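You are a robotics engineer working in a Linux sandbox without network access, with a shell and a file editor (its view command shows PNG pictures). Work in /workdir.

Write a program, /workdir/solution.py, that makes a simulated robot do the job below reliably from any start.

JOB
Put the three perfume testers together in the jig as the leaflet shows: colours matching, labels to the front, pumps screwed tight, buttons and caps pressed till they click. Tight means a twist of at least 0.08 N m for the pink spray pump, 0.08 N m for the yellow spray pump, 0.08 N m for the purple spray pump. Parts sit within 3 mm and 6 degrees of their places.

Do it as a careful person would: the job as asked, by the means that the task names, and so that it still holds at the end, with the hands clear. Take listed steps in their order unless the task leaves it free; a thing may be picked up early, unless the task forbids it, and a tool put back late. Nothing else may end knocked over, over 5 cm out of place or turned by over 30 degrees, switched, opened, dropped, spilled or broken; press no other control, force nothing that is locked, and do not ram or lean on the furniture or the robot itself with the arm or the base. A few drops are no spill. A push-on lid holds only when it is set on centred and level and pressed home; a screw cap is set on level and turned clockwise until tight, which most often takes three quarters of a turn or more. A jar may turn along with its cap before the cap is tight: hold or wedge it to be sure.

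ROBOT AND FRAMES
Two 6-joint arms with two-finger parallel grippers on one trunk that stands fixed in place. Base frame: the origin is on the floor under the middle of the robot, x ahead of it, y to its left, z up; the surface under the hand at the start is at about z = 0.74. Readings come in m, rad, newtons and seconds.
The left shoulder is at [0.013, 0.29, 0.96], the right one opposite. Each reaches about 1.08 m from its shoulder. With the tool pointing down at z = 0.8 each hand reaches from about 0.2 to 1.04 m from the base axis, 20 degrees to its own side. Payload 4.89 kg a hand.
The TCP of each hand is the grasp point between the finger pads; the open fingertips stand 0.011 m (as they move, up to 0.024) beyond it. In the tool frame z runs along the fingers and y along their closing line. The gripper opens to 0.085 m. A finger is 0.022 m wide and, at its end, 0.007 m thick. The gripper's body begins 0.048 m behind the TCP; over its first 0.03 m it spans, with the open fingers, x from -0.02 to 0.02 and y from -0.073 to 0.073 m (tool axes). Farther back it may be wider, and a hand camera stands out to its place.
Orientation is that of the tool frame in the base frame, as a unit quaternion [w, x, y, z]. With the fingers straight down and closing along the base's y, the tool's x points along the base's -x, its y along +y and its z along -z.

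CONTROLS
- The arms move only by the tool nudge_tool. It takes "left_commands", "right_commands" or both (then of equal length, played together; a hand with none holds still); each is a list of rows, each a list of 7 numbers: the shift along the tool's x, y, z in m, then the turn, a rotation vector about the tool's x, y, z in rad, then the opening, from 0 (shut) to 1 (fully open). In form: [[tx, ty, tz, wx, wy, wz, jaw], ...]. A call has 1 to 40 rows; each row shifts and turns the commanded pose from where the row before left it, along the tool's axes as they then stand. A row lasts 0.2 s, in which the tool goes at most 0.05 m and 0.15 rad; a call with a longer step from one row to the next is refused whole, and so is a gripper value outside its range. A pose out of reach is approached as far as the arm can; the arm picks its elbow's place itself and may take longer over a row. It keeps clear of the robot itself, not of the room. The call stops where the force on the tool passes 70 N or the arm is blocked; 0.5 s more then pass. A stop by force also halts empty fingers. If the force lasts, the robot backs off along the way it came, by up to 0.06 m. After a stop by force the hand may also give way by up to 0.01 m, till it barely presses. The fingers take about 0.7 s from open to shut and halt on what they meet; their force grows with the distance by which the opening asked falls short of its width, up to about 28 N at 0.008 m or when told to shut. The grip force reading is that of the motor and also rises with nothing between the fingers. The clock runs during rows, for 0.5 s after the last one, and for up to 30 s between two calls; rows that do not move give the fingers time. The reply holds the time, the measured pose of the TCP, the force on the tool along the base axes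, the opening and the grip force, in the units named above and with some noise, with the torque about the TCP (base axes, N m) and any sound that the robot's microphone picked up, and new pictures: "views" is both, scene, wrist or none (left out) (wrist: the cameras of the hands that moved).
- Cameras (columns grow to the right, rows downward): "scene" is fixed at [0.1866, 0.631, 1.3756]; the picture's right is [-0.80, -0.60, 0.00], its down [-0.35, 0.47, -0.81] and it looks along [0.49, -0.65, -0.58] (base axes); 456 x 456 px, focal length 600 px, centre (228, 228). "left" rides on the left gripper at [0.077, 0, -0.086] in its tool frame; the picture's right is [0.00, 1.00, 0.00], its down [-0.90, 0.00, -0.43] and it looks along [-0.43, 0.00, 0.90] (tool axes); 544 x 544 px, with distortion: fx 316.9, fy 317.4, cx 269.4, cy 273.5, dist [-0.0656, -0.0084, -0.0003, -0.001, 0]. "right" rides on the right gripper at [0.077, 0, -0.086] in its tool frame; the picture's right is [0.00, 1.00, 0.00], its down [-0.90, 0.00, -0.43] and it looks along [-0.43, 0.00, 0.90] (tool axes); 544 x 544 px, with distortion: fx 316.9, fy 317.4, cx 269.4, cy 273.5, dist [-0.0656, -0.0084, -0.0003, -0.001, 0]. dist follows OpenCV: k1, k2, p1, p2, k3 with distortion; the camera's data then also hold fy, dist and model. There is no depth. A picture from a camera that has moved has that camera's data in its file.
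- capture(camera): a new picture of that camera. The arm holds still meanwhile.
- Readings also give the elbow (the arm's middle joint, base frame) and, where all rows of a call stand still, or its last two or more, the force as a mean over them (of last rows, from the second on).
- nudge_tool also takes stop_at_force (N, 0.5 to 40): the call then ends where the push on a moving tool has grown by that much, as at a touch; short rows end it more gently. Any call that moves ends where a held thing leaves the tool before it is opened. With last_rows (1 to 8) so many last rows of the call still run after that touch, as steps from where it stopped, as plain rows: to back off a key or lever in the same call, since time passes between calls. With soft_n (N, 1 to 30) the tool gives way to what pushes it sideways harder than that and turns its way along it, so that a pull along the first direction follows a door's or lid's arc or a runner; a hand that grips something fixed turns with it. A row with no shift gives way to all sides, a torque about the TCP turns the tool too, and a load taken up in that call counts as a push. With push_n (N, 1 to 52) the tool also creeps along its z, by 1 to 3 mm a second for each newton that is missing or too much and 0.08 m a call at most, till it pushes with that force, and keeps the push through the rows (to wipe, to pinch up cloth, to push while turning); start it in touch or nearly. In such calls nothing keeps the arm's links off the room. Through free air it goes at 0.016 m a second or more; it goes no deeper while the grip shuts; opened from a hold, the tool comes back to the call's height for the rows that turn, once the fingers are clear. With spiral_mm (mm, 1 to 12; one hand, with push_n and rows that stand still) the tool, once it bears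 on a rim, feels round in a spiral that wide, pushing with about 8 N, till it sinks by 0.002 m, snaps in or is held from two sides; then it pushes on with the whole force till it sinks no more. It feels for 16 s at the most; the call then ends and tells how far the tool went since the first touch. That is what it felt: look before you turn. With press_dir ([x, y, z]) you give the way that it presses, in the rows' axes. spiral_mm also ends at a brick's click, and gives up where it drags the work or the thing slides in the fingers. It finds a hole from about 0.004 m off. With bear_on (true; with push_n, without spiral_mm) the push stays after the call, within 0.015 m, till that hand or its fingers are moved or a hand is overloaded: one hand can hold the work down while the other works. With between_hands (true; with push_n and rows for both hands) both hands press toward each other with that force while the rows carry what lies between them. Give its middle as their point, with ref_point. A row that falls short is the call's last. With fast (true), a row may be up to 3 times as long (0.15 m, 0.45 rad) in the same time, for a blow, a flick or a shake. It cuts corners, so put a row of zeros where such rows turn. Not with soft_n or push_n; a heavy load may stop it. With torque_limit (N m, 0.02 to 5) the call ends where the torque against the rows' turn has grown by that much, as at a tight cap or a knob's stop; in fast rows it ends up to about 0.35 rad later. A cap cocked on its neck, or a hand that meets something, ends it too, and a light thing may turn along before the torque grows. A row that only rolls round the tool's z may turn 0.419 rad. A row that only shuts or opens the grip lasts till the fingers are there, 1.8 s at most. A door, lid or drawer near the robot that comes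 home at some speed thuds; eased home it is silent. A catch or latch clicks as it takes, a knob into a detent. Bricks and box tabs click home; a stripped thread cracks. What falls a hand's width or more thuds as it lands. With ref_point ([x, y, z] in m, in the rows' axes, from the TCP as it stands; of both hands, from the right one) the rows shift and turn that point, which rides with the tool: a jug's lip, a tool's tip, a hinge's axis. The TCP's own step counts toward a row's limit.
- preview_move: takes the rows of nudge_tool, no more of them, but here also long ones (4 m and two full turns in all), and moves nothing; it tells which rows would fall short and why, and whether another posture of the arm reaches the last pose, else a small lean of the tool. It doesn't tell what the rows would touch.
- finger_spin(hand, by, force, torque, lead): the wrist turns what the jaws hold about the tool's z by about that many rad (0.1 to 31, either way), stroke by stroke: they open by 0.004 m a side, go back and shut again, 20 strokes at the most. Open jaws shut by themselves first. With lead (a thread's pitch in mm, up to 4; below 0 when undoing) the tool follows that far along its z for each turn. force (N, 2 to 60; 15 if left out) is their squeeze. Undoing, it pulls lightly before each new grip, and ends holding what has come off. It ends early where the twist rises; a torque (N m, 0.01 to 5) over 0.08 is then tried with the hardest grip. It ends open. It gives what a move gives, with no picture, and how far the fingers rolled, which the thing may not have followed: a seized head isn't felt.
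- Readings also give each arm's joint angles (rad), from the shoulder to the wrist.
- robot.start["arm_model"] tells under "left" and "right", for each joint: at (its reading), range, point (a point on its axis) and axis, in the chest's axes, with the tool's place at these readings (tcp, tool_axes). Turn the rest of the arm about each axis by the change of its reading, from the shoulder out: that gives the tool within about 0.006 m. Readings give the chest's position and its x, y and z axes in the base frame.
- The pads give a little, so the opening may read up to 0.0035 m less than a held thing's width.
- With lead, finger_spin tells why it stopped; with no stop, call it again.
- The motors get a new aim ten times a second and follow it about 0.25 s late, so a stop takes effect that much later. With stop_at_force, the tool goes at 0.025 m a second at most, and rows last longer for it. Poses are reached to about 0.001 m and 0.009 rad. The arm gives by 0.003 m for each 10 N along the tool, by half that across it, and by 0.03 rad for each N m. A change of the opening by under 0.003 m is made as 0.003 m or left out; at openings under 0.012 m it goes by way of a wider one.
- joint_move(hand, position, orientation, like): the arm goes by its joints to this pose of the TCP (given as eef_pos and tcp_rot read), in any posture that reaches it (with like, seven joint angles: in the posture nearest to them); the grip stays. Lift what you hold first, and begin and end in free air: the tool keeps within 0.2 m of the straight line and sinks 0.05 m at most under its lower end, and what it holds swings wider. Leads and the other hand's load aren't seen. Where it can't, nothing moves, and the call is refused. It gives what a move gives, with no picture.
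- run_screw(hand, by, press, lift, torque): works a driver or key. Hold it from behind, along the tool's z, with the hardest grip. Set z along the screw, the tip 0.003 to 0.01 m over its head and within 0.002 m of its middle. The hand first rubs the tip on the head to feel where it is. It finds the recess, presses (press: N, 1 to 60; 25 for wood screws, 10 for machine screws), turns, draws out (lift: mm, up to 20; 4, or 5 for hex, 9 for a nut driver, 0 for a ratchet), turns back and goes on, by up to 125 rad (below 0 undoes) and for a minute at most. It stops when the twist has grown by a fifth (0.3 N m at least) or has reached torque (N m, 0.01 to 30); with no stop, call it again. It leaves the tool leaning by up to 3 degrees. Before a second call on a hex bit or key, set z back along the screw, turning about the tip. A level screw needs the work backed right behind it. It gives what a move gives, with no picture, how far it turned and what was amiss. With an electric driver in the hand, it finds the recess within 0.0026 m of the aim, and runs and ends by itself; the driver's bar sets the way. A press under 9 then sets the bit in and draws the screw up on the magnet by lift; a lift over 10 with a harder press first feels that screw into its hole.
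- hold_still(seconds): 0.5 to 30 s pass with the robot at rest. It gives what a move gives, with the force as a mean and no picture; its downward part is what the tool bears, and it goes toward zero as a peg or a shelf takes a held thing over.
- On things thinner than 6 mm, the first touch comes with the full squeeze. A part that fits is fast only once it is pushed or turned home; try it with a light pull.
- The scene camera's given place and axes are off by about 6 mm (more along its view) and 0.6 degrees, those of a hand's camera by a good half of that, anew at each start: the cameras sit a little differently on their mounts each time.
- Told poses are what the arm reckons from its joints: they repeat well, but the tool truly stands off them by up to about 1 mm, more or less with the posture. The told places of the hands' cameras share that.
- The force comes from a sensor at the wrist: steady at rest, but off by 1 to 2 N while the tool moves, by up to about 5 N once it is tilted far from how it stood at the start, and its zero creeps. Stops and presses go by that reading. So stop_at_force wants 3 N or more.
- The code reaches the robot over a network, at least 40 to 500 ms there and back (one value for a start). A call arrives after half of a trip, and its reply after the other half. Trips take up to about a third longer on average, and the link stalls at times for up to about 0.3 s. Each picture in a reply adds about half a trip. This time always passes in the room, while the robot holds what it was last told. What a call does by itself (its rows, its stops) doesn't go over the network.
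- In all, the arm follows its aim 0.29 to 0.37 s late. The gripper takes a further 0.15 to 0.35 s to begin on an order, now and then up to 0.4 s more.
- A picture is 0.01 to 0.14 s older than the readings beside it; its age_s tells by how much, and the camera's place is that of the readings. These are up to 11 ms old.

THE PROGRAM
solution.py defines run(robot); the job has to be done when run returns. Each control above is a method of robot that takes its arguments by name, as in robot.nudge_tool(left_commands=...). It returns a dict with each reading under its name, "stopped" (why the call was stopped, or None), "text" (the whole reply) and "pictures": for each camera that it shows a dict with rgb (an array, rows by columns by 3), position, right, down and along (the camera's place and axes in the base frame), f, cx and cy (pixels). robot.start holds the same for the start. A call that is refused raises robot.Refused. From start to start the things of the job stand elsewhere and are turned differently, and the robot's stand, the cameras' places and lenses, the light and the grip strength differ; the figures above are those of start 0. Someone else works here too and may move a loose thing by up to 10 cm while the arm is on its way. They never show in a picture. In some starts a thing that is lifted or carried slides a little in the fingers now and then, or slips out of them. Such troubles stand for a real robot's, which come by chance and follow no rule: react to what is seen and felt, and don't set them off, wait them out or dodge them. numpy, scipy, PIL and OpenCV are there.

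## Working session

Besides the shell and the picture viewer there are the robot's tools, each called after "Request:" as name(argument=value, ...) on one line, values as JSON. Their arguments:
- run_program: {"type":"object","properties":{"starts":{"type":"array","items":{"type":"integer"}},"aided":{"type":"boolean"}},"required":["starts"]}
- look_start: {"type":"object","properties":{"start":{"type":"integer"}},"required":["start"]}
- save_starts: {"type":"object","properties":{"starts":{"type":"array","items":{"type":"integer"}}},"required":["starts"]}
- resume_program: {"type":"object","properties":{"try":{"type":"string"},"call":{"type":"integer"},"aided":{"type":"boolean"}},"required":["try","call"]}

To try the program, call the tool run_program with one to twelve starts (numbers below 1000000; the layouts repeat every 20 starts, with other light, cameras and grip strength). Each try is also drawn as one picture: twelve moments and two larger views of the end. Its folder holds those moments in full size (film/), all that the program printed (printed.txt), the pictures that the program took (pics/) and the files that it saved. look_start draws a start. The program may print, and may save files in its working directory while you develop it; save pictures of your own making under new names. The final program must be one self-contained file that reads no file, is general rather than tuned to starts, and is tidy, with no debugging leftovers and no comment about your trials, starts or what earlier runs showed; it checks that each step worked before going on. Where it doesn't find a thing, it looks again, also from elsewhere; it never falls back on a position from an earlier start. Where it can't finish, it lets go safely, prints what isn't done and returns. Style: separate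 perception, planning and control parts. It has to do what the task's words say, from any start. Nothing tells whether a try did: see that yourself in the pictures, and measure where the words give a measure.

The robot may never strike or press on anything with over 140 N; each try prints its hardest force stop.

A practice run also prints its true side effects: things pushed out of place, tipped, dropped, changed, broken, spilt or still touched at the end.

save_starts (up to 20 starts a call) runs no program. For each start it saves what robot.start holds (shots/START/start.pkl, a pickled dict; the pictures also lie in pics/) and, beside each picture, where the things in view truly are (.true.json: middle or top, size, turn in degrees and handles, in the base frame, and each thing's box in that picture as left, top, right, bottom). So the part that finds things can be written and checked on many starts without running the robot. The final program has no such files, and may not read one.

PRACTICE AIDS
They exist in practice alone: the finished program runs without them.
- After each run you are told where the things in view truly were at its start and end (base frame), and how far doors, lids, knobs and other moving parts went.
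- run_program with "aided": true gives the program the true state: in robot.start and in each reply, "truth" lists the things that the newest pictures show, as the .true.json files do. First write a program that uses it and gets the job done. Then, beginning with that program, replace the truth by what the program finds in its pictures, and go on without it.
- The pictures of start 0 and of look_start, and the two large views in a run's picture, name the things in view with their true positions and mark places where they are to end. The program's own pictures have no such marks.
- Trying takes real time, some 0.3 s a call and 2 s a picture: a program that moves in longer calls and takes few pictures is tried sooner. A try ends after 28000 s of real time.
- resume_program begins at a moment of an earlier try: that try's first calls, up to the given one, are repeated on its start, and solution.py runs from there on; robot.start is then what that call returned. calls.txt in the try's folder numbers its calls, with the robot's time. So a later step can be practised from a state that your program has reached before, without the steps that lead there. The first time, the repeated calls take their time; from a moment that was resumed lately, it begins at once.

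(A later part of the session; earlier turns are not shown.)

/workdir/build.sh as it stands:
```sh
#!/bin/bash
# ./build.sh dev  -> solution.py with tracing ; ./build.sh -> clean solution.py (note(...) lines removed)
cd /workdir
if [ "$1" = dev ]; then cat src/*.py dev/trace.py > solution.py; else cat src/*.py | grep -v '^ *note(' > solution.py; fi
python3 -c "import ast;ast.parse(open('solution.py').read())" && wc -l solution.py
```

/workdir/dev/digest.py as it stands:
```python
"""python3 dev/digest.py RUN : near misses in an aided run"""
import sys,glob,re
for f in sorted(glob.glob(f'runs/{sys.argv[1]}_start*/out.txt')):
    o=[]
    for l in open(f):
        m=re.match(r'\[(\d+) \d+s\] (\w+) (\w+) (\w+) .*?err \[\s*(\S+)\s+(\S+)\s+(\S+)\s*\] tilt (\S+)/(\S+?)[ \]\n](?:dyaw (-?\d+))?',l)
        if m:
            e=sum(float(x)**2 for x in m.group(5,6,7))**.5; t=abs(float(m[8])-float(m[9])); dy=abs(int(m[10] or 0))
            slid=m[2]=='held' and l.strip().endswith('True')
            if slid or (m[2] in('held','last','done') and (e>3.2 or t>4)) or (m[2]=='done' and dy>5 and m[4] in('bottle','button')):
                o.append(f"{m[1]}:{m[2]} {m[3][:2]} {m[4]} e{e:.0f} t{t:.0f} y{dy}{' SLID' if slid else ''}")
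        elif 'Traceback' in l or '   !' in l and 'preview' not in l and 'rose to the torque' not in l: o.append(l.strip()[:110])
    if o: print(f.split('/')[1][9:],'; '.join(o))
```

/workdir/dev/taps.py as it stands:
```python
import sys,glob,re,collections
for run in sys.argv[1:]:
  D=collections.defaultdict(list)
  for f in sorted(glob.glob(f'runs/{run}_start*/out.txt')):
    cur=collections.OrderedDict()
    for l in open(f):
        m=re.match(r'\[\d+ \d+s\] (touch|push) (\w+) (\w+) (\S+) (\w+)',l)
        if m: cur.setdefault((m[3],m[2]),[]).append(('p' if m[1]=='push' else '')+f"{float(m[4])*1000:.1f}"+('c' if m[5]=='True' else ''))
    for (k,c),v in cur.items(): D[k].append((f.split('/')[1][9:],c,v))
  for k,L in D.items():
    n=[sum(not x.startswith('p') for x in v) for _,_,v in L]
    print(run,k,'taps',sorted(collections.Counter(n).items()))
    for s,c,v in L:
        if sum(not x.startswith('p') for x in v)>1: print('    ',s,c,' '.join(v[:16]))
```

Request:
run_program(starts=[104,144,112,77,44,48,59,63,13,19,4,2], aided=true)

```text
start 104: the program ran to its end; ended at 733 s after 364 calls; force stops 0; side effects: none; picture: runs/023_start104/film.png
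truly, at the start (base frame, m): rose tester bottle middle [0.664, 0.173, 0.777], turned 41.0 degrees; mimosa tester bottle middle [0.914, -0.035, 0.777], turned -24.0 degrees; violet tester bottle middle [0.654, -0.054, 0.777], turned 67.0 degrees; pink spray pump middle [0.871, -0.274, 0.79], turned -85.0 degrees; spray button middle [0.645, -0.134, 0.747], turned -94.0 degrees; pink tester cap middle [0.78, 0.253, 0.76], turned -90.0 degrees; yellow spray pump middle [0.876, -0.332, 0.79], turned -85.0 degrees; spray button middle [0.73, -0.22, 0.747], turned -118.0 degrees; yellow tester cap middle [0.63, 0.313, 0.76], turned -111.0 degrees; purple spray pump middle [0.866, -0.216, 0.79], turned -85.0 degrees; spray button middle [0.746, -0.325, 0.747], turned -102.0 degrees; purple tester cap middle [0.854, 0.226, 0.76], turned -120.0 degrees
truly, at the end (base frame, m): rose tester bottle middle [0.75, 0.07, 0.785], turned -89.0 degrees; mimosa tester bottle middle [0.75, 0.0, 0.785], turned -90.0 degrees; violet tester bottle middle [0.75, -0.07, 0.785], turned -89.0 degrees; pink tester cap middle [0.75, 0.07, 0.829], turned -105.0 degrees; yellow tester cap middle [0.75, 0.0, 0.83], turned -125.0 degrees; purple tester cap middle [0.75, -0.07, 0.829], turned -142.0 degrees
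All three testers are together.

start 144: the program ran to its end; ended at 879 s after 443 calls; force stops 0; side effects: none; picture: runs/023_start144/film.png
truly, at the start (base frame, m): rose tester bottle middle [0.664, 0.174, 0.777], turned 41.0 degrees; mimosa tester bottle middle [0.914, -0.034, 0.777], turned -24.0 degrees; violet tester bottle middle [0.654, -0.054, 0.777], turned 67.0 degrees; pink spray pump middle [0.871, -0.274, 0.79], turned -85.0 degrees; spray button middle [0.645, -0.133, 0.747], turned -94.0 degrees; pink tester cap middle [0.779, 0.253, 0.76], turned -90.0 degrees; yellow spray pump middle [0.876, -0.331, 0.79], turned -85.0 degrees; spray button middle [0.73, -0.22, 0.747], turned -118.0 degrees; yellow tester cap middle [0.63, 0.313, 0.76], turned -111.0 degrees; purple spray pump middle [0.866, -0.216, 0.79], turned -85.0 degrees; spray button middle [0.746, -0.325, 0.747], turned -102.0 degrees; purple tester cap middle [0.854, 0.226, 0.76], turned -120.0 degrees; pump block middle [0.871, -0.274, 0.771], turned -85.0 degrees
truly, at the end (base frame, m): rose tester bottle middle [0.75, 0.07, 0.785], turned -89.0 degrees; mimosa tester bottle middle [0.75, 0.0, 0.785], turned -89.0 degrees; violet tester bottle middle [0.751, -0.07, 0.785], turned -90.0 degrees; pink tester cap middle [0.75, 0.07, 0.829], turned -106.0 degrees; yellow tester cap middle [0.75, 0.0, 0.83], turned -121.0 degrees; purple tester cap middle [0.751, -0.07, 0.829], turned -149.0 degrees
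bottle of the purple tester: it is not where it was
bottle of the purple tester: stopped in row 6 (left hand): the held thing left the tool; the commanded pose is now the measured one
  it slipped from the fingers
All three testers are together.

start 112: the program ran to its end; ended at 825 s after 475 calls; force stops 0; side effects: none; picture: runs/023_start112/film.png
truly, at the start (base frame, m): rose tester bottle middle [0.675, 0.472, 0.777], turned 159.0 degrees; mimosa tester bottle middle [0.709, 0.13, 0.777], turned -166.0 degrees; violet tester bottle middle [0.676, 0.226, 0.777], turned 96.0 degrees; pink spray pump middle [0.7, -0.23, 0.79], turned -110.0 degrees; spray button middle [0.479, -0.105, 0.747], turned -87.0 degrees; pink tester cap middle [0.554, 0.299, 0.756], turned -3.0 degrees; yellow spray pump middle [0.68, -0.284, 0.79], turned -110.0 degrees; spray button middle [0.537, -0.152, 0.747], turned -78.0 degrees; yellow tester cap middle [0.641, 0.356, 0.756], turned 87.0 degrees; purple spray pump middle [0.719, -0.175, 0.79], turned -110.0 degrees; spray button middle [0.57, -0.309, 0.747], turned -97.0 degrees; purple tester cap middle [0.526, 0.138, 0.756], turned 98.0 degrees; pump block middle [0.7, -0.23, 0.771], turned -110.0 degrees
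truly, at the end (base frame, m): rose tester bottle middle [0.6, 0.07, 0.785], turned -89.0 degrees; mimosa tester bottle middle [0.6, 0.001, 0.785], turned -90.0 degrees; violet tester bottle middle [0.6, -0.07, 0.785], turned -89.0 degrees; pink tester cap middle [0.6, 0.07, 0.83], turned 155.0 degrees; yellow tester cap middle [0.6, 0.001, 0.83], turned -176.0 degrees; purple tester cap middle [0.6, -0.07, 0.83], turned 165.0 degrees; pump block middle [0.7, -0.23, 0.771], turned -110.0 degrees
cap of the pink tester: there is no free way for the right arm
All three testers are together.

start 77: the program ran to its end; ended at 699 s after 412 calls; force stops 0; side effects: none; picture: runs/023_start77/film.png
truly, at the start (base frame, m): rose tester bottle middle [0.487, 0.212, 0.777], turned 148.0 degrees; mimosa tester bottle middle [0.742, 0.371, 0.777], turned -62.0 degrees; violet tester bottle middle [0.729, 0.115, 0.777], turned -104.0 degrees; pink spray pump middle [0.7, -0.133, 0.79], turned -120.0 degrees; spray button middle [0.455, -0.089, 0.747], turned -110.0 degrees; pink tester cap middle [0.661, 0.267, 0.76], turned -60.0 degrees; yellow spray pump middle [0.671, -0.183, 0.79], turned -120.0 degrees; spray button middle [0.568, -0.126, 0.747], turned 101.0 degrees; yellow tester cap middle [0.665, 0.381, 0.756], turned 64.0 degrees; purple spray pump middle [0.729, -0.083, 0.79], turned -120.0 degrees; spray button middle [0.502, -0.221, 0.747], turned -116.0 degrees; purple tester cap middle [0.604, 0.286, 0.76], turned -99.0 degrees; pump block middle [0.7, -0.133, 0.771], turned -120.0 degrees; leaflet middle [0.929, 0.075, 0.873], turned -84.0 degrees
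truly, at the end (base frame, m): rose tester bottle middle [0.6, 0.12, 0.785], turned -91.0 degrees; mimosa tester bottle middle [0.6, 0.05, 0.785], turned -90.0 degrees; violet tester bottle middle [0.6, -0.02, 0.785], turned -89.0 degrees; pink tester cap middle [0.6, 0.12, 0.83], turned -77.0 degrees; yellow tester cap middle [0.6, 0.05, 0.83], turned -179.0 degrees; purple tester cap middle [0.6, -0.02, 0.83], turned -129.0 degrees
All three testers are together.

start 44: the program ran to its end; ended at 951 s after 545 calls; force stops 0; side effects: none; picture: runs/023_start44/film.png
truly, at the start (base frame, m): rose tester bottle middle [0.664, 0.174, 0.777], turned 41.0 degrees; mimosa tester bottle middle [0.914, -0.034, 0.777], turned -24.0 degrees; violet tester bottle middle [0.654, -0.054, 0.777], turned 67.0 degrees; pink spray pump middle [0.871, -0.274, 0.79], turned -85.0 degrees; spray button middle [0.645, -0.133, 0.747], turned -94.0 degrees; pink tester cap middle [0.779, 0.253, 0.76], turned -90.0 degrees; yellow spray pump middle [0.876, -0.331, 0.79], turned -85.0 degrees; spray button middle [0.73, -0.22, 0.747], turned -118.0 degrees; yellow tester cap middle [0.63, 0.313, 0.76], turned -111.0 degrees; purple spray pump middle [0.866, -0.216, 0.79], turned -85.0 degrees; spray button middle [0.746, -0.325, 0.747], turned -102.0 degrees; purple tester cap middle [0.854, 0.226, 0.76], turned -120.0 degrees; pump block middle [0.871, -0.274, 0.771], turned -85.0 degrees
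truly, at the end (base frame, m): rose tester bottle middle [0.75, 0.07, 0.785], turned -89.0 degrees; mimosa tester bottle middle [0.75, 0.0, 0.785], turned -89.0 degrees; violet tester bottle middle [0.75, -0.069, 0.785], turned -90.0 degrees; pink tester cap middle [0.75, 0.07, 0.83], turned 28.0 degrees; yellow tester cap middle [0.75, 0.0, 0.83], turned -126.0 degrees; purple tester cap middle [0.75, -0.069, 0.83], turned -145.0 degrees
bottle of the yellow tester: it would not go in
pump of the purple tester: stopped in row 6 (right hand): the held thing left the tool; the commanded pose is now the measured one
  it slipped from the fingers
cap of the pink tester: stopped in row 5 (left hand): the held thing left the tool; the commanded pose is now the measured one
  it slipped from the fingers
All three testers are together.

start 48: the program ran to its end; ended at 699 s after 408 calls; force stops 0; side effects: none; picture: runs/023_start48/film.png
truly, at the start (base frame, m): rose tester bottle middle [0.673, 0.348, 0.777], turned 29.0 degrees; mimosa tester bottle middle [0.741, 0.254, 0.777], turned -147.0 degrees; violet tester bottle middle [0.766, 0.166, 0.777], turned 162.0 degrees; pink spray pump middle [0.723, -0.134, 0.79], turned -74.0 degrees; spray button middle [0.604, -0.116, 0.747], turned -71.0 degrees; pink tester cap middle [0.524, 0.295, 0.76], turned -60.0 degrees; yellow spray pump middle [0.739, -0.189, 0.79], turned -74.0 degrees; spray button middle [0.539, -0.202, 0.747], turned -124.0 degrees; yellow tester cap middle [0.656, 0.451, 0.756], turned 14.0 degrees; purple spray pump middle [0.707, -0.078, 0.79], turned -74.0 degrees; spray button middle [0.464, -0.235, 0.747], turned -108.0 degrees; purple tester cap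 middle [0.468, 0.151, 0.76], turned -77.0 degrees; pump block middle [0.723, -0.134, 0.771], turned -74.0 degrees
truly, at the end (base frame, m): rose tester bottle middle [0.6, 0.12, 0.785], turned -89.0 degrees; mimosa tester bottle middle [0.6, 0.05, 0.785], turned -89.0 degrees; violet tester bottle middle [0.6, -0.02, 0.785], turned -90.0 degrees; pink tester cap middle [0.6, 0.12, 0.83], turned -76.0 degrees; yellow tester cap middle [0.6, 0.05, 0.83], turned -169.0 degrees; purple tester cap middle [0.6, -0.02, 0.83], turned -92.0 degrees
All three testers are together.

start 59: the program ran to its end; ended at 772 s after 432 calls; force stops 0; side effects: none; picture: runs/023_start59/film.png
truly, at the start (base frame, m): rose tester bottle middle [0.417, 0.319, 0.777], turned 111.0 degrees; mimosa tester bottle middle [0.691, -0.103, 0.777], turned 173.0 degrees; violet tester bottle middle [0.78, 0.362, 0.777], turned -72.0 degrees; pink spray pump middle [0.71, -0.259, 0.79], turned -78.0 degrees; spray button middle [0.524, -0.094, 0.747], turned 84.0 degrees; pink tester cap middle [0.673, 0.292, 0.76], turned -119.0 degrees; yellow spray pump middle [0.722, -0.316, 0.79], turned -78.0 degrees; spray button middle [0.56, -0.145, 0.747], turned -109.0 degrees; yellow tester cap middle [0.487, 0.333, 0.756], turned -47.0 degrees; purple spray pump middle [0.698, -0.202, 0.79], turned -78.0 degrees; spray button middle [0.496, -0.249, 0.747], turned -45.0 degrees; purple tester cap middle [0.484, 0.19, 0.76], turned -95.0 degrees; leaflet middle [0.883, 0.088, 0.873], turned -102.0 degrees; pump block middle [0.71, -0.259, 0.771], turned -78.0 degrees
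truly, at the end (base frame, m): rose tester bottle middle [0.6, 0.07, 0.785], turned -89.0 degrees; mimosa tester bottle middle [0.6, 0.001, 0.785], turned -90.0 degrees; violet tester bottle middle [0.6, -0.07, 0.785], turned -90.0 degrees; pink tester cap middle [0.6, 0.07, 0.829], turned -133.0 degrees; yellow tester cap middle [0.6, 0.001, 0.83], turned 167.0 degrees; purple tester cap middle [0.6, -0.07, 0.83], turned -110.0 degrees; pump block middle [0.71, -0.259, 0.771], turned -78.0 degrees
All three testers are together.

start 63: the program ran to its end; ended at 815 s after 466 calls; force stops 0; side effects: none; picture: runs/023_start63/film.png
truly, at the start (base frame, m): rose tester bottle middle [0.74, 0.356, 0.777], turned 66.0 degrees; mimosa tester bottle middle [0.728, 0.019, 0.777], turned -133.0 degrees; violet tester bottle middle [0.523, 0.274, 0.777], turned 37.0 degrees; pink spray pump middle [0.678, -0.162, 0.79], turned -101.0 degrees; spray button middle [0.645, -0.027, 0.747], turned -75.0 degrees; pink tester cap middle [0.554, 0.365, 0.756], turned 170.0 degrees; yellow spray pump middle [0.668, -0.219, 0.79], turned -101.0 degrees; spray button middle [0.531, -0.07, 0.747], turned -113.0 degrees; yellow tester cap middle [0.545, 0.453, 0.756], turned -66.0 degrees; purple spray pump middle [0.689, -0.105, 0.79], turned -101.0 degrees; spray button middle [0.499, -0.189, 0.747], turned -91.0 degrees; purple tester cap middle [0.728, 0.256, 0.756], turned 174.0 degrees; pump block middle [0.678, -0.162, 0.771], turned -101.0 degrees
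truly, at the end (base frame, m): rose tester bottle middle [0.6, 0.17, 0.785], turned -90.0 degrees; mimosa tester bottle middle [0.6, 0.1, 0.785], turned -90.0 degrees; violet tester bottle middle [0.6, 0.03, 0.785], turned -90.0 degrees; pink tester cap middle [0.6, 0.17, 0.83], turned 165.0 degrees; yellow tester cap middle [0.6, 0.1, 0.83], turned -179.0 degrees; purple tester cap middle [0.6, 0.03, 0.83], turned 165.0 degrees
bottle of the pink tester: it is not where it was
All three testers are together.

start 13: the program ran to its end; ended at 996 s after 477 calls; force stops 0; side effects: none; picture: runs/023_start13/film.png
truly, at the start (base frame, m): rose tester bottle middle [0.716, 0.242, 0.777], turned 77.0 degrees; mimosa tester bottle middle [0.781, 0.076, 0.777], turned 101.0 degrees; violet tester bottle middle [0.817, 0.18, 0.777], turned 122.0 degrees; pink spray pump middle [0.773, -0.19, 0.79], turned -105.0 degrees; spray button middle [0.555, -0.056, 0.747], turned -105.0 degrees; pink tester cap middle [0.545, 0.357, 0.756], turned 2.0 degrees; yellow spray pump middle [0.758, -0.246, 0.79], turned -105.0 degrees; spray button middle [0.563, -0.091, 0.747], turned -78.0 degrees; yellow tester cap middle [0.73, 0.346, 0.76], turned -90.0 degrees; purple spray pump middle [0.788, -0.134, 0.79], turned -105.0 degrees; spray button middle [0.634, -0.15, 0.747], turned -58.0 degrees; purple tester cap middle [0.52, 0.147, 0.756], turned -42.0 degrees; pump block middle [0.773, -0.19, 0.771], turned -105.0 degrees
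truly, at the end (base frame, m): rose tester bottle middle [0.65, 0.17, 0.785], turned -91.0 degrees; mimosa tester bottle middle [0.65, 0.1, 0.785], turned -90.0 degrees; violet tester bottle middle [0.65, 0.03, 0.785], turned -89.0 degrees; pink tester cap middle [0.65, 0.17, 0.83], turned 119.0 degrees; yellow tester cap middle [0.65, 0.1, 0.83], turned -105.0 degrees; purple tester cap middle [0.65, 0.03, 0.83], turned -179.0 degrees
cap of the pink tester: stopped in row 5 (left hand): the held thing left the tool; the commanded pose is now the measured one
  it slipped from the fingers
All three testers are together.

start 19: the program ran to its end; ended at 870 s after 455 calls; force stops 0; side effects: none; picture: runs/023_start19/film.png
truly, at the start (base frame, m): rose tester bottle middle [0.417, 0.319, 0.777], turned 111.0 degrees; mimosa tester bottle middle [0.691, -0.103, 0.777], turned 173.0 degrees; violet tester bottle middle [0.78, 0.362, 0.777], turned -72.0 degrees; pink spray pump middle [0.71, -0.259, 0.79], turned -78.0 degrees; spray button middle [0.524, -0.094, 0.747], turned 84.0 degrees; pink tester cap middle [0.673, 0.292, 0.76], turned -119.0 degrees; yellow spray pump middle [0.722, -0.316, 0.79], turned -78.0 degrees; spray button middle [0.56, -0.145, 0.747], turned -109.0 degrees; yellow tester cap middle [0.487, 0.333, 0.756], turned -47.0 degrees; purple spray pump middle [0.698, -0.202, 0.79], turned -78.0 degrees; spray button middle [0.496, -0.249, 0.747], turned -45.0 degrees; purple tester cap middle [0.484, 0.19, 0.76], turned -95.0 degrees; pump block middle [0.71, -0.259, 0.771], turned -78.0 degrees; leaflet middle [0.883, 0.088, 0.873], turned -102.0 degrees
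truly, at the end (base frame, m): rose tester bottle middle [0.6, 0.07, 0.785], turned -90.0 degrees; mimosa tester bottle middle [0.6, 0.0, 0.785], turned -89.0 degrees; violet tester bottle middle [0.6, -0.07, 0.785], turned -89.0 degrees; pink tester cap middle [0.6, 0.07, 0.83], turned -135.0 degrees; yellow tester cap middle [0.6, 0.0, 0.83], turned -169.0 degrees; purple tester cap middle [0.6, -0.07, 0.83], turned -103.0 degrees; pump block middle [0.71, -0.259, 0.771], turned -78.0 degrees
pump of the pink tester: stopped in row 6 (right hand): the held thing left the tool; the commanded pose is now the measured one
  it slipped from the fingers
All three testers are together.

start 4: the program ran to its end; ended at 701 s after 382 calls; force stops 0; side effects: none; picture: runs/023_start4/film.png
truly, at the start (base frame, m): rose tester bottle middle [0.664, 0.174, 0.777], turned 41.0 degrees; mimosa tester bottle middle [0.914, -0.034, 0.777], turned -24.0 degrees; violet tester bottle middle [0.654, -0.054, 0.777], turned 67.0 degrees; pink spray pump middle [0.871, -0.274, 0.79], turned -85.0 degrees; spray button middle [0.645, -0.133, 0.747], turned -94.0 degrees; pink tester cap middle [0.779, 0.253, 0.76], turned -90.0 degrees; yellow spray pump middle [0.876, -0.331, 0.79], turned -85.0 degrees; spray button middle [0.73, -0.22, 0.747], turned -118.0 degrees; yellow tester cap middle [0.63, 0.313, 0.76], turned -111.0 degrees; purple spray pump middle [0.866, -0.216, 0.79], turned -85.0 degrees; spray button middle [0.746, -0.325, 0.747], turned -102.0 degrees; purple tester cap middle [0.854, 0.226, 0.76], turned -120.0 degrees; pump block middle [0.871, -0.274, 0.771], turned -85.0 degrees; leaflet middle [1.077, 0.096, 0.873],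 turned -87.0 degrees
truly, at the end (base frame, m): rose tester bottle middle [0.75, 0.071, 0.785], turned -90.0 degrees; mimosa tester bottle middle [0.75, 0.0, 0.785], turned -89.0 degrees; violet tester bottle middle [0.75, -0.07, 0.785], turned -89.0 degrees; pink tester cap middle [0.75, 0.071, 0.83], turned -106.0 degrees; yellow tester cap middle [0.75, 0.0, 0.83], turned -123.0 degrees; purple tester cap middle [0.75, -0.07, 0.83], turned -150.0 degrees
All three testers are together.

start 2: the program ran to its end; ended at 684 s after 416 calls; force stops 0; side effects: none; picture: runs/023_start2/film.png
truly, at the start (base frame, m): rose tester bottle middle [0.921, 0.251, 0.777], turned -60.0 degrees; mimosa tester bottle middle [0.755, 0.185, 0.777], turned 18.0 degrees; violet tester bottle middle [0.731, 0.015, 0.777], turned 111.0 degrees; pink spray pump middle [0.795, -0.275, 0.79], turned -85.0 degrees; spray button middle [0.611, -0.161, 0.747], turned 176.0 degrees; pink tester cap middle [0.563, 0.288, 0.76], turned -78.0 degrees; yellow spray pump middle [0.8, -0.332, 0.79], turned -85.0 degrees; spray button middle [0.731, -0.158, 0.747], turned 20.0 degrees; yellow tester cap middle [0.719, 0.367, 0.76], turned -73.0 degrees; purple spray pump middle [0.79, -0.217, 0.79], turned -85.0 degrees; spray button middle [0.724, -0.284, 0.747], turned -77.0 degrees; purple tester cap middle [0.671, 0.164, 0.76], turned -82.0 degrees; pump block middle [0.795, -0.275, 0.771], turned -85.0 degrees
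truly, at the end (base frame, m): rose tester bottle middle [0.65, 0.07, 0.785], turned -89.0 degrees; mimosa tester bottle middle [0.65, 0.0, 0.785], turned -89.0 degrees; violet tester bottle middle [0.65, -0.07, 0.785], turned -89.0 degrees; pink tester cap middle [0.65, 0.07, 0.83], turned -93.0 degrees; yellow tester cap middle [0.65, 0.0, 0.83], turned -104.0 degrees; purple tester cap middle [0.65, -0.07, 0.83], turned -127.0 degrees
button of the pink tester: it is not where it was
All three testers are together.
```

```bash
cd /workdir; python3 dev/digest.py 023 | sed 's/! nudge_tool stopped in row[^;]*;[^;]*/SLIP/g' | cut -c1-500; python3 dev/taps.py 023 | grep taps; sed -n '/grasp yellow bottle/,/grasp purple bottle/p' runs/023_start44/out.txt | cut -c1-150 | awk '/touch|push/{printf "%s%.1f ", ($3=="push"?"p":""), $6*1000; next}{print}' | head -40
```

```text
104 110:held ye bottle e1 t1 y0 SLID
112 302:done pu button e1 t0 y10
13 [361 796s]    SLIP; 414:held pi cap e2 t1 y0 SLID
144 [168 285s]    SLIP
19 [172 274s]    SLIP; 325:held pu button e4 t0 y2; 328:held pu button e3 t0 y3 SLID
2 114:held ye bottle e2 t0 y0 SLID
44 108:held ye bottle e8 t5 y1; 111:held ye bottle e2 t3 y0 SLID; 130:held ye bottle e3 t5 y0 SLID; 133:held ye bottle e2 t5 y0; 139:held ye bottle e2 t6 y0; 147:held ye bottle e2 t5 y0; 155:held ye bottle e2 t5 y0; 162:held ye bottle e3 t7 y0; 227:held pu bottle e1 t0 y2 SLID; 237:held pu bottle e2 t0 y1 SLID; [312 562s]    SLIP; 337:held pu pump e1 t0 y0 SLID; [446 793s]    SLIP
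63 143:held ye bottle e1 t1 y0 SLID; 449:held pu cap e1 t1 y0 SLID
023 bottle taps [(1, 34), (2, 1), (10, 1)]
023 pump taps [(1, 36)]
023 button taps [(1, 36)]
023 cap taps [(1, 33), (2, 1), (3, 1), (7, 1)]
[95 147s] grasp yellow bottle left [ 0.9105 -0.0324  0.7928 -0.4052 -0.44  ] 0.06 True
[98 150s] hover yellow bottle err [-0.7  1.   0. ] tilt 0/0 dyaw -0
[100 152s] hover yellow bottle err [-0.7  0.9  0. ] tilt 0/0 dyaw -0
[104 158s] last yellow bottle err [-0.5  0.9  0. ] tilt 0/0 dyaw -1
[106 160s] shut yellow bottle [[20.   0.7 48. ] -25.6 err [-0.4  1.2  0.8] tilt 0/0 dyaw -1]
[108 162s] held yellow bottle [[20.   0.9 48. ] -25.6 err [-0.7  1.4  7.4] tilt 0/5 dyaw -1] False
[111 167s] held yellow bottle [[22.5  0.8 55.3] -23.8 err [ 0.1  1.7 -1. ] tilt 1/4 dyaw 0] True
[114 169s] held yellow bottle [[22.5  0.7 55.3] -23.8 err [ 0.2  1.1 -1. ] tilt 0/3 dyaw 0] False
[114 169s] sight yellow bottle [0. 0. 0.]
18.2 18.5 18.2 21.9 18.2 [130 190s] held yellow bottle [[24.4  0.8 60. ] -22.8 err [ 0.4  2.4 -1.2] tilt 1/6 dyaw 0] True
[133 193s] held yellow bottle [[24.4  0.7 60. ] -22.8 err [-0.1  1.5 -1.3] tilt 0/5 dyaw 0] False
[133 193s] sight yellow bottle [0. 0. 0.]
13.6 p12.7 [139 200s] held yellow bottle [[24.4  0.8 60. ] -22.8 err [ 0.3  1.8 -1. ] tilt 0/6 dyaw 0] False
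[139 200s] sight yellow bottle [0. 0. 0.]
13.1 p12.9 [147 210s] held yellow bottle [[24.4  0.7 60. ] -22.8 err [ 0.6  1.9 -1.5] tilt 1/6 dyaw 0] False
[147 210s] sight yellow bottle [0. 0. 0.]
12.8 p12.6 [155 220s] held yellow bottle [[24.4  0.7 60. ] -22.8 err [ 0.   2.4 -0.7] tilt 1/6 dyaw 0] False
[155 220s] sight yellow bottle [0. 0. 0.]
12.8 p12.6 [159 226s] >> bottle of the yellow tester: it would not go in
[162 230s] held yellow bottle [[24.4  0.7 60. ] -22.8 err [-1.3  1.9 -1.1] tilt 0/7 dyaw -0] False
[176 254s] refound yellow bottle err [-0.3  0.8  0. ] tilt 0/0 dyaw -0
[176 254s] label yellow bottle [0. 0. 0. 0.] False
[179 260s] label yellow bottle [ 0.      0.      0.     -0.8523] False
[182 264s] label yellow bottle [ 0.7481  0.      0.     -0.8523] True
[182 264s] grasp yellow bottle left [ 0.5837  0.0568  0.792  -0.5274  0.    ] 0.06 True
[185 269s] hover yellow bottle err [-0.   0.6  0. ] tilt 0/0 dyaw -0
[187 271s] hover yellow bottle err [0.2 0.5 0. ] tilt 0/0 dyaw -0
[191 277s] last yellow bottle err [0.2 0.6 0. ] tilt 0/0 dyaw -0
[193 279s] shut yellow bottle [[ 0.8  0.9 51.6] -0.0 err [0.5 1.1 0.2] tilt 0/0 dyaw -0]
[195 281s] held yellow bottle [[ 0.8  1.  51.6] -0.0 err [-0.3  0.8  0.2] tilt 0/0 dyaw 0] False
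[198 286s] held yellow bottle [[ 0.8  0.9 51.6] -0.0 err [-0.1  0.7 -0.4] tilt 0/0 dyaw 0] False
[198 286s] sight yellow bottle [0. 0. 0.]
8.9 p-0.0 [206 297s] done yellow bottle err [-0.3  0.9  0. ] tilt 0/0 dyaw 0
[209 302s] front yellow bottle [0.6088 0.     0.     0.    ]
[209 302s] grasp purple bottle right [ 0.6538 -0.053   0.792   1.1449  0.    ] 0.06 True
```

```bash
cd /workdir; ./build.sh; awk 'length>110 {print FILENAME": "FNR": "length}' solution.py; grep -n "note(\|pickle\|open(\|truth" solution.py; md5sum solution.py; cp solution.py solution_final_candidate.bak; sed -n '/def confirm/,/^# ---/p' solution.py
```

```text
1804 solution.py
2437f595fd3a4a28e7231ce5e8afa83d  solution.py
    def confirm(self, part):
        """Makes sure that a part has stayed on its tester, a bottle with its label to the front."""
        seat = self.world.seat(part)
        for side in (None, np.pi, 2.0, -2.0):
            picture = self.look_at(part.middle(), side, 0.5, part) if side else self.hands.arm.look()
            pose = picture and track([picture], part, seat)
            if pose and norm(pose.p - seat.p) < 0.004:
                break
        else:
            part.lose()
            raise Setback("it did not stay on its tester")
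        if part.kind is BOTTLE and self.look_at(part.middle(), seat.yaw + np.pi, 0.75, part):
            if label_signs(self.pictures[-1:], self.world, part)[0] < 0.15:
                part.faced = False
                raise Setback("its label is not to the front")


# ---------------------------------------------------------------------------
```

Request:
run_program(starts=[200,201,202,203,204,205,206,207,208,209])

```text
start 200: the program ran to its end; ended at 864 s after 393 calls; force stops 0; side effects: none; picture: runs/024_start200/film.png
truly, at the start (base frame, m): rose tester bottle middle [0.569, 0.193, 0.777], turned -105.0 degrees; mimosa tester bottle middle [0.794, 0.074, 0.777], turned -87.0 degrees; violet tester bottle middle [0.736, 0.217, 0.777], turned -156.0 degrees; pink spray pump middle [0.789, -0.273, 0.79], turned -82.0 degrees; spray button middle [0.538, -0.098, 0.747], turned -96.0 degrees; pink tester cap middle [0.573, 0.303, 0.76], turned -112.0 degrees; yellow spray pump middle [0.798, -0.331, 0.79], turned -82.0 degrees; spray button middle [0.674, -0.193, 0.747], turned -133.0 degrees; yellow tester cap middle [0.658, 0.367, 0.756], turned -44.0 degrees; purple spray pump middle [0.781, -0.216, 0.79], turned -82.0 degrees; spray button middle [0.513, -0.271, 0.747], turned -86.0 degrees; purple tester cap middle [0.643, 0.222, 0.756], turned -71.0 degrees; pump block middle [0.789, -0.273, 0.771], turned -82.0 degrees
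truly, at the end (base frame, m): rose tester bottle middle [0.65, 0.07, 0.785], turned -90.0 degrees; mimosa tester bottle middle [0.65, 0.0, 0.785], turned -89.0 degrees; violet tester bottle middle [0.65, -0.07, 0.785], turned -89.0 degrees; pink tester cap middle [0.65, 0.07, 0.83], turned -127.0 degrees; yellow tester cap middle [0.65, 0.0, 0.83], turned -179.0 degrees; purple tester cap middle [0.65, -0.07, 0.829], turned 180.0 degrees
bottle of the pink tester: it is not where it was
All three testers are together.

start 201: the program ran to its end; ended at 852 s after 433 calls; force stops 0; side effects: none; picture: runs/024_start201/film.png
truly, at the start (base frame, m): rose tester bottle middle [0.772, 0.192, 0.777], turned -173.0 degrees; mimosa tester bottle middle [0.688, 0.429, 0.777], turned 136.0 degrees; violet tester bottle middle [0.747, 0.359, 0.777], turned -13.0 degrees; pink spray pump middle [0.787, -0.31, 0.79], turned -80.0 degrees; spray button middle [0.576, -0.152, 0.747], turned -160.0 degrees; pink tester cap middle [0.637, 0.232, 0.76], turned -87.0 degrees; yellow spray pump middle [0.797, -0.367, 0.79], turned -80.0 degrees; spray button middle [0.59, -0.328, 0.747], turned -99.0 degrees; yellow tester cap middle [0.7, 0.271, 0.756], turned -111.0 degrees; purple spray pump middle [0.776, -0.253, 0.79], turned -80.0 degrees; spray button middle [0.663, -0.288, 0.747], turned -156.0 degrees; purple tester cap middle [0.812, 0.012, 0.756], turned 2.0 degrees; pump block middle [0.787, -0.31, 0.771], turned -80.0 degrees
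truly, at the end (base frame, m): rose tester bottle middle [0.7, 0.02, 0.785], turned -89.0 degrees; mimosa tester bottle middle [0.7, -0.05, 0.785], turned -89.0 degrees; violet tester bottle middle [0.7, -0.12, 0.785], turned -90.0 degrees; pink spray pump middle [0.7, 0.02, 0.797], turned -30.0 degrees; pink tester cap middle [0.7, 0.02, 0.83], turned -102.0 degrees; yellow tester cap middle [0.7, -0.05, 0.83], turned -179.0 degrees; purple tester cap middle [0.7, -0.12, 0.83], turned 169.0 degrees
All three testers are together.

start 202: the program ran to its end; ended at 668 s after 401 calls; force stops 0; side effects: none; picture: runs/024_start202/film.png
truly, at the start (base frame, m): rose tester bottle middle [0.921, 0.252, 0.777], turned -60.0 degrees; mimosa tester bottle middle [0.755, 0.185, 0.777], turned 18.0 degrees; violet tester bottle middle [0.731, 0.015, 0.777], turned 111.0 degrees; pink spray pump middle [0.795, -0.274, 0.79], turned -85.0 degrees; spray button middle [0.611, -0.161, 0.747], turned 176.0 degrees; pink tester cap middle [0.563, 0.288, 0.76], turned -78.0 degrees; yellow spray pump middle [0.8, -0.332, 0.79], turned -85.0 degrees; spray button middle [0.731, -0.158, 0.747], turned 20.0 degrees; yellow tester cap middle [0.718, 0.367, 0.76], turned -73.0 degrees; purple spray pump middle [0.79, -0.217, 0.79], turned -85.0 degrees; spray button middle [0.724, -0.284, 0.747], turned -77.0 degrees; purple tester cap middle [0.671, 0.164, 0.76], turned -82.0 degrees; pump block middle [0.795, -0.274, 0.771], turned -85.0 degrees
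truly, at the end (base frame, m): rose tester bottle middle [0.65, 0.07, 0.785], turned -90.0 degrees; mimosa tester bottle middle [0.65, 0.0, 0.785], turned -90.0 degrees; violet tester bottle middle [0.65, -0.07, 0.785], turned -89.0 degrees; pink tester cap middle [0.65, 0.07, 0.83], turned -93.0 degrees; yellow tester cap middle [0.65, 0.0, 0.83], turned -104.0 degrees; purple tester cap middle [0.65, -0.07, 0.83], turned -127.0 degrees
All three testers are together.

start 203: the program ran to its end; ended at 887 s after 434 calls; force stops 0; side effects: none; picture: runs/024_start203/film.png
truly, at the start (base frame, m): rose tester bottle middle [0.74, 0.356, 0.777], turned 66.0 degrees; mimosa tester bottle middle [0.728, 0.019, 0.777], turned -133.0 degrees; violet tester bottle middle [0.523, 0.274, 0.777], turned 37.0 degrees; pink spray pump middle [0.678, -0.162, 0.79], turned -101.0 degrees; spray button middle [0.645, -0.027, 0.747], turned -75.0 degrees; pink tester cap middle [0.554, 0.365, 0.756], turned 170.0 degrees; yellow spray pump middle [0.668, -0.219, 0.79], turned -101.0 degrees; spray button middle [0.531, -0.07, 0.747], turned -113.0 degrees; yellow tester cap middle [0.545, 0.453, 0.756], turned -66.0 degrees; purple spray pump middle [0.689, -0.105, 0.79], turned -101.0 degrees; spray button middle [0.499, -0.189, 0.747], turned -91.0 degrees; purple tester cap middle [0.728, 0.256, 0.756], turned 174.0 degrees; pump block middle [0.678, -0.162, 0.771], turned -101.0 degrees; leaflet middle [0.907, 0.053, 0.873], turned -99.0 degrees
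truly, at the end (base frame, m): rose tester bottle middle [0.6, 0.17, 0.785], turned -89.0 degrees; mimosa tester bottle middle [0.6, 0.1, 0.785], turned -90.0 degrees; violet tester bottle middle [0.6, 0.03, 0.785], turned -89.0 degrees; pink tester cap middle [0.6, 0.17, 0.83], turned 165.0 degrees; yellow tester cap middle [0.6, 0.1, 0.83], turned -180.0 degrees; purple tester cap middle [0.6, 0.03, 0.83], turned -169.0 degrees
All three testers are together.

start 204: the program ran to its end; ended at 800 s after 385 calls; force stops 0; side effects: none; picture: runs/024_start204/film.png
truly, at the start (base frame, m): rose tester bottle middle [0.664, 0.173, 0.777], turned 41.0 degrees; mimosa tester bottle middle [0.914, -0.035, 0.777], turned -24.0 degrees; violet tester bottle middle [0.654, -0.054, 0.777], turned 67.0 degrees; pink spray pump middle [0.871, -0.274, 0.79], turned -85.0 degrees; spray button middle [0.645, -0.134, 0.747], turned -94.0 degrees; pink tester cap middle [0.78, 0.253, 0.76], turned -90.0 degrees; yellow spray pump middle [0.876, -0.332, 0.79], turned -85.0 degrees; spray button middle [0.73, -0.22, 0.747], turned -118.0 degrees; yellow tester cap middle [0.63, 0.313, 0.76], turned -111.0 degrees; purple spray pump middle [0.866, -0.216, 0.79], turned -85.0 degrees; spray button middle [0.746, -0.325, 0.747], turned -102.0 degrees; purple tester cap middle [0.854, 0.226, 0.76], turned -120.0 degrees; pump block middle [0.871, -0.274, 0.771], turned -85.0 degrees
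truly, at the end (base frame, m): rose tester bottle middle [0.75, 0.07, 0.785], turned -89.0 degrees; mimosa tester bottle middle [0.75, 0.0, 0.785], turned -90.0 degrees; violet tester bottle middle [0.75, -0.07, 0.785], turned -91.0 degrees; pink tester cap middle [0.75, 0.07, 0.83], turned -105.0 degrees; yellow tester cap middle [0.75, 0.0, 0.83], turned -127.0 degrees; purple tester cap middle [0.75, -0.07, 0.83], turned -144.0 degrees
All three testers are together.

start 205: the program ran to its end; ended at 862 s after 457 calls; force stops 0; side effects: none; picture: runs/024_start205/film.png
truly, at the start (base frame, m): rose tester bottle middle [0.825, 0.074, 0.777], turned -7.0 degrees; mimosa tester bottle middle [0.939, 0.351, 0.777], turned 25.0 degrees; violet tester bottle middle [0.579, 0.204, 0.777], turned 1.0 degrees; pink spray pump middle [0.798, -0.1, 0.79], turned -84.0 degrees; spray button middle [0.636, -0.027, 0.747], turned -93.0 degrees; pink tester cap middle [0.765, 0.239, 0.76], turned -58.0 degrees; yellow spray pump middle [0.804, -0.158, 0.79], turned -84.0 degrees; spray button middle [0.67, -0.198, 0.747], turned -103.0 degrees; yellow tester cap middle [0.584, 0.282, 0.756], turned -141.0 degrees; purple spray pump middle [0.793, -0.042, 0.79], turned -84.0 degrees; spray button middle [0.592, -0.192, 0.747], turned -104.0 degrees; purple tester cap middle [0.685, 0.272, 0.756], turned -160.0 degrees; pump block middle [0.798, -0.1, 0.771], turned -84.0 degrees
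truly, at the end (base frame, m): rose tester bottle middle [0.7, 0.12, 0.785], turned -89.0 degrees; mimosa tester bottle middle [0.699, 0.05, 0.785], turned -90.0 degrees; violet tester bottle middle [0.7, -0.02, 0.785], turned -90.0 degrees; pink tester cap middle [0.7, 0.12, 0.83], turned -73.0 degrees; yellow tester cap middle [0.699, 0.05, 0.83], turned 179.0 degrees; purple tester cap middle [0.7, -0.02, 0.83], turned 179.0 degrees
bottle of the purple tester: it is not where it was
All three testers are together.

start 206: the program ran to its end; ended at 883 s after 436 calls; force stops 0; side effects: none; picture: runs/024_start206/film.png
truly, at the start (base frame, m): rose tester bottle middle [0.852, 0.204, 0.777], turned -162.0 degrees; mimosa tester bottle middle [0.727, 0.154, 0.777], turned -104.0 degrees; violet tester bottle middle [0.727, -0.104, 0.777], turned -35.0 degrees; pink spray pump middle [0.673, -0.334, 0.79], turned -108.0 degrees; spray button middle [0.541, -0.223, 0.747], turned -125.0 degrees; pink tester cap middle [0.478, 0.082, 0.76], turned -105.0 degrees; yellow spray pump middle [0.656, -0.389, 0.79], turned -108.0 degrees; spray button middle [0.507, -0.374, 0.747], turned -89.0 degrees; yellow tester cap middle [0.496, 0.326, 0.756], turned 93.0 degrees; purple spray pump middle [0.691, -0.279, 0.79], turned -108.0 degrees; spray button middle [0.567, -0.345, 0.747], turned -15.0 degrees; purple tester cap middle [0.605, 0.062, 0.756], turned -16.0 degrees; pump block middle [0.673, -0.334, 0.771], turned -108.0 degrees; leaflet middle [0.897, -0.164, 0.873], turned -90.0 degrees
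truly, at the end (base frame, m): rose tester bottle middle [0.6, -0.03, 0.785], turned -89.0 degrees; mimosa tester bottle middle [0.6, -0.1, 0.785], turned -89.0 degrees; violet tester bottle middle [0.6, -0.17, 0.785], turned -90.0 degrees; pink tester cap middle [0.6, -0.03, 0.83], turned -104.0 degrees; yellow tester cap middle [0.6, -0.1, 0.83], turned -151.0 degrees; purple tester cap middle [0.6, -0.17, 0.829], turned -176.0 degrees; pump block middle [0.673, -0.334, 0.771], turned -108.0 degrees
cap of the yellow tester: stopped in row 6 (left hand): the held thing left the tool; the commanded pose is now the measured one
  it slipped from the fingers
All three testers are together.

start 207: the program ran to its end; ended at 809 s after 426 calls; force stops 0; side effects: none; picture: runs/024_start207/film.png
truly, at the start (base frame, m): rose tester bottle middle [0.489, 0.232, 0.777], turned 101.0 degrees; mimosa tester bottle middle [0.723, 0.166, 0.777], turned 83.0 degrees; violet tester bottle middle [0.735, -0.051, 0.777], turned 11.0 degrees; pink spray pump middle [0.679, -0.194, 0.79], turned -90.0 degrees; spray button middle [0.466, -0.065, 0.747], turned -129.0 degrees; pink tester cap middle [0.591, 0.344, 0.756], turned 43.0 degrees; yellow spray pump middle [0.679, -0.252, 0.79], turned -90.0 degrees; spray button middle [0.578, -0.149, 0.747], turned 51.0 degrees; yellow tester cap middle [0.595, 0.467, 0.756], turned 140.0 degrees; purple spray pump middle [0.679, -0.136, 0.79], turned -90.0 degrees; spray button middle [0.616, -0.254, 0.747], turned -95.0 degrees; purple tester cap middle [0.625, 0.215, 0.76], turned -115.0 degrees; pump block middle [0.679, -0.194, 0.771], turned -90.0 degrees; leaflet middle [0.913, 0.08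, 0.873], turned -96.0 degrees
truly, at the end (base frame, m): rose tester bottle middle [0.6, 0.12, 0.785], turned -89.0 degrees; mimosa tester bottle middle [0.6, 0.051, 0.785], turned -90.0 degrees; violet tester bottle middle [0.6, -0.02, 0.785], turned -90.0 degrees; pink tester cap middle [0.6, 0.12, 0.83], turned 164.0 degrees; yellow tester cap middle [0.6, 0.051, 0.83], turned 179.0 degrees; purple tester cap middle [0.6, -0.02, 0.83], turned -165.0 degrees
bottle of the yellow tester: it is not where it was
All three testers are together.

start 208: the program ran to its end; ended at 765 s after 416 calls; force stops 0; side effects: none; picture: runs/024_start208/film.png
truly, at the start (base frame, m): rose tester bottle middle [0.673, 0.348, 0.777], turned 29.0 degrees; mimosa tester bottle middle [0.741, 0.254, 0.777], turned -147.0 degrees; violet tester bottle middle [0.766, 0.166, 0.777], turned 162.0 degrees; pink spray pump middle [0.723, -0.134, 0.79], turned -74.0 degrees; spray button middle [0.604, -0.116, 0.747], turned -71.0 degrees; pink tester cap middle [0.524, 0.295, 0.76], turned -60.0 degrees; yellow spray pump middle [0.739, -0.189, 0.79], turned -74.0 degrees; spray button middle [0.539, -0.202, 0.747], turned -124.0 degrees; yellow tester cap middle [0.656, 0.451, 0.756], turned 14.0 degrees; purple spray pump middle [0.707, -0.078, 0.79], turned -74.0 degrees; spray button middle [0.464, -0.235, 0.747], turned -108.0 degrees; purple tester cap middle [0.468, 0.151, 0.76], turned -77.0 degrees; pump block middle [0.723, -0.134, 0.771], turned -74.0 degrees; leaflet middle [0.918, 0.165, 0.873], turned -91.0 degrees
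truly, at the end (base frame, m): rose tester bottle middle [0.6, 0.12, 0.785], turned -89.0 degrees; mimosa tester bottle middle [0.6, 0.05, 0.785], turned -89.0 degrees; violet tester bottle middle [0.6, -0.02, 0.785], turned -89.0 degrees; pink tester cap middle [0.6, 0.12, 0.83], turned -75.0 degrees; yellow tester cap middle [0.6, 0.05, 0.83], turned -168.0 degrees; purple tester cap middle [0.6, -0.02, 0.83], turned -92.0 degrees
All three testers are together.

start 209: the program ran to its end; ended at 827 s after 459 calls; force stops 0; side effects: none; picture: runs/024_start209/film.png
truly, at the start (base frame, m): rose tester bottle middle [0.853, 0.276, 0.777], turned 85.0 degrees; mimosa tester bottle middle [0.715, 0.172, 0.777], turned -106.0 degrees; violet tester bottle middle [0.554, -0.135, 0.777], turned -42.0 degrees; pink spray pump middle [0.76, -0.318, 0.79], turned -98.0 degrees; spray button middle [0.604, -0.314, 0.747], turned -89.0 degrees; pink tester cap middle [0.703, 0.102, 0.756], turned 64.0 degrees; yellow spray pump middle [0.752, -0.375, 0.79], turned -98.0 degrees; spray button middle [0.523, -0.286, 0.747], turned -117.0 degrees; yellow tester cap middle [0.527, 0.216, 0.756], turned 18.0 degrees; purple spray pump middle [0.768, -0.26, 0.79], turned -98.0 degrees; spray button middle [0.61, -0.378, 0.747], turned -79.0 degrees; purple tester cap middle [0.517, 0.006, 0.76], turned -96.0 degrees; pump block middle [0.76, -0.318, 0.771], turned -98.0 degrees
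truly, at the end (base frame, m): rose tester bottle middle [0.65, -0.03, 0.785], turned -90.0 degrees; mimosa tester bottle middle [0.65, -0.1, 0.785], turned -90.0 degrees; violet tester bottle middle [0.65, -0.17, 0.785], turned -90.0 degrees; pink tester cap middle [0.65, -0.03, 0.83], turned 140.0 degrees; yellow tester cap middle [0.65, -0.1, 0.83], turned -179.0 degrees; purple tester cap middle [0.65, -0.17, 0.83], turned -96.0 degrees; pump block middle [0.76, -0.318, 0.771], turned -98.0 degrees
All three testers are together.
```

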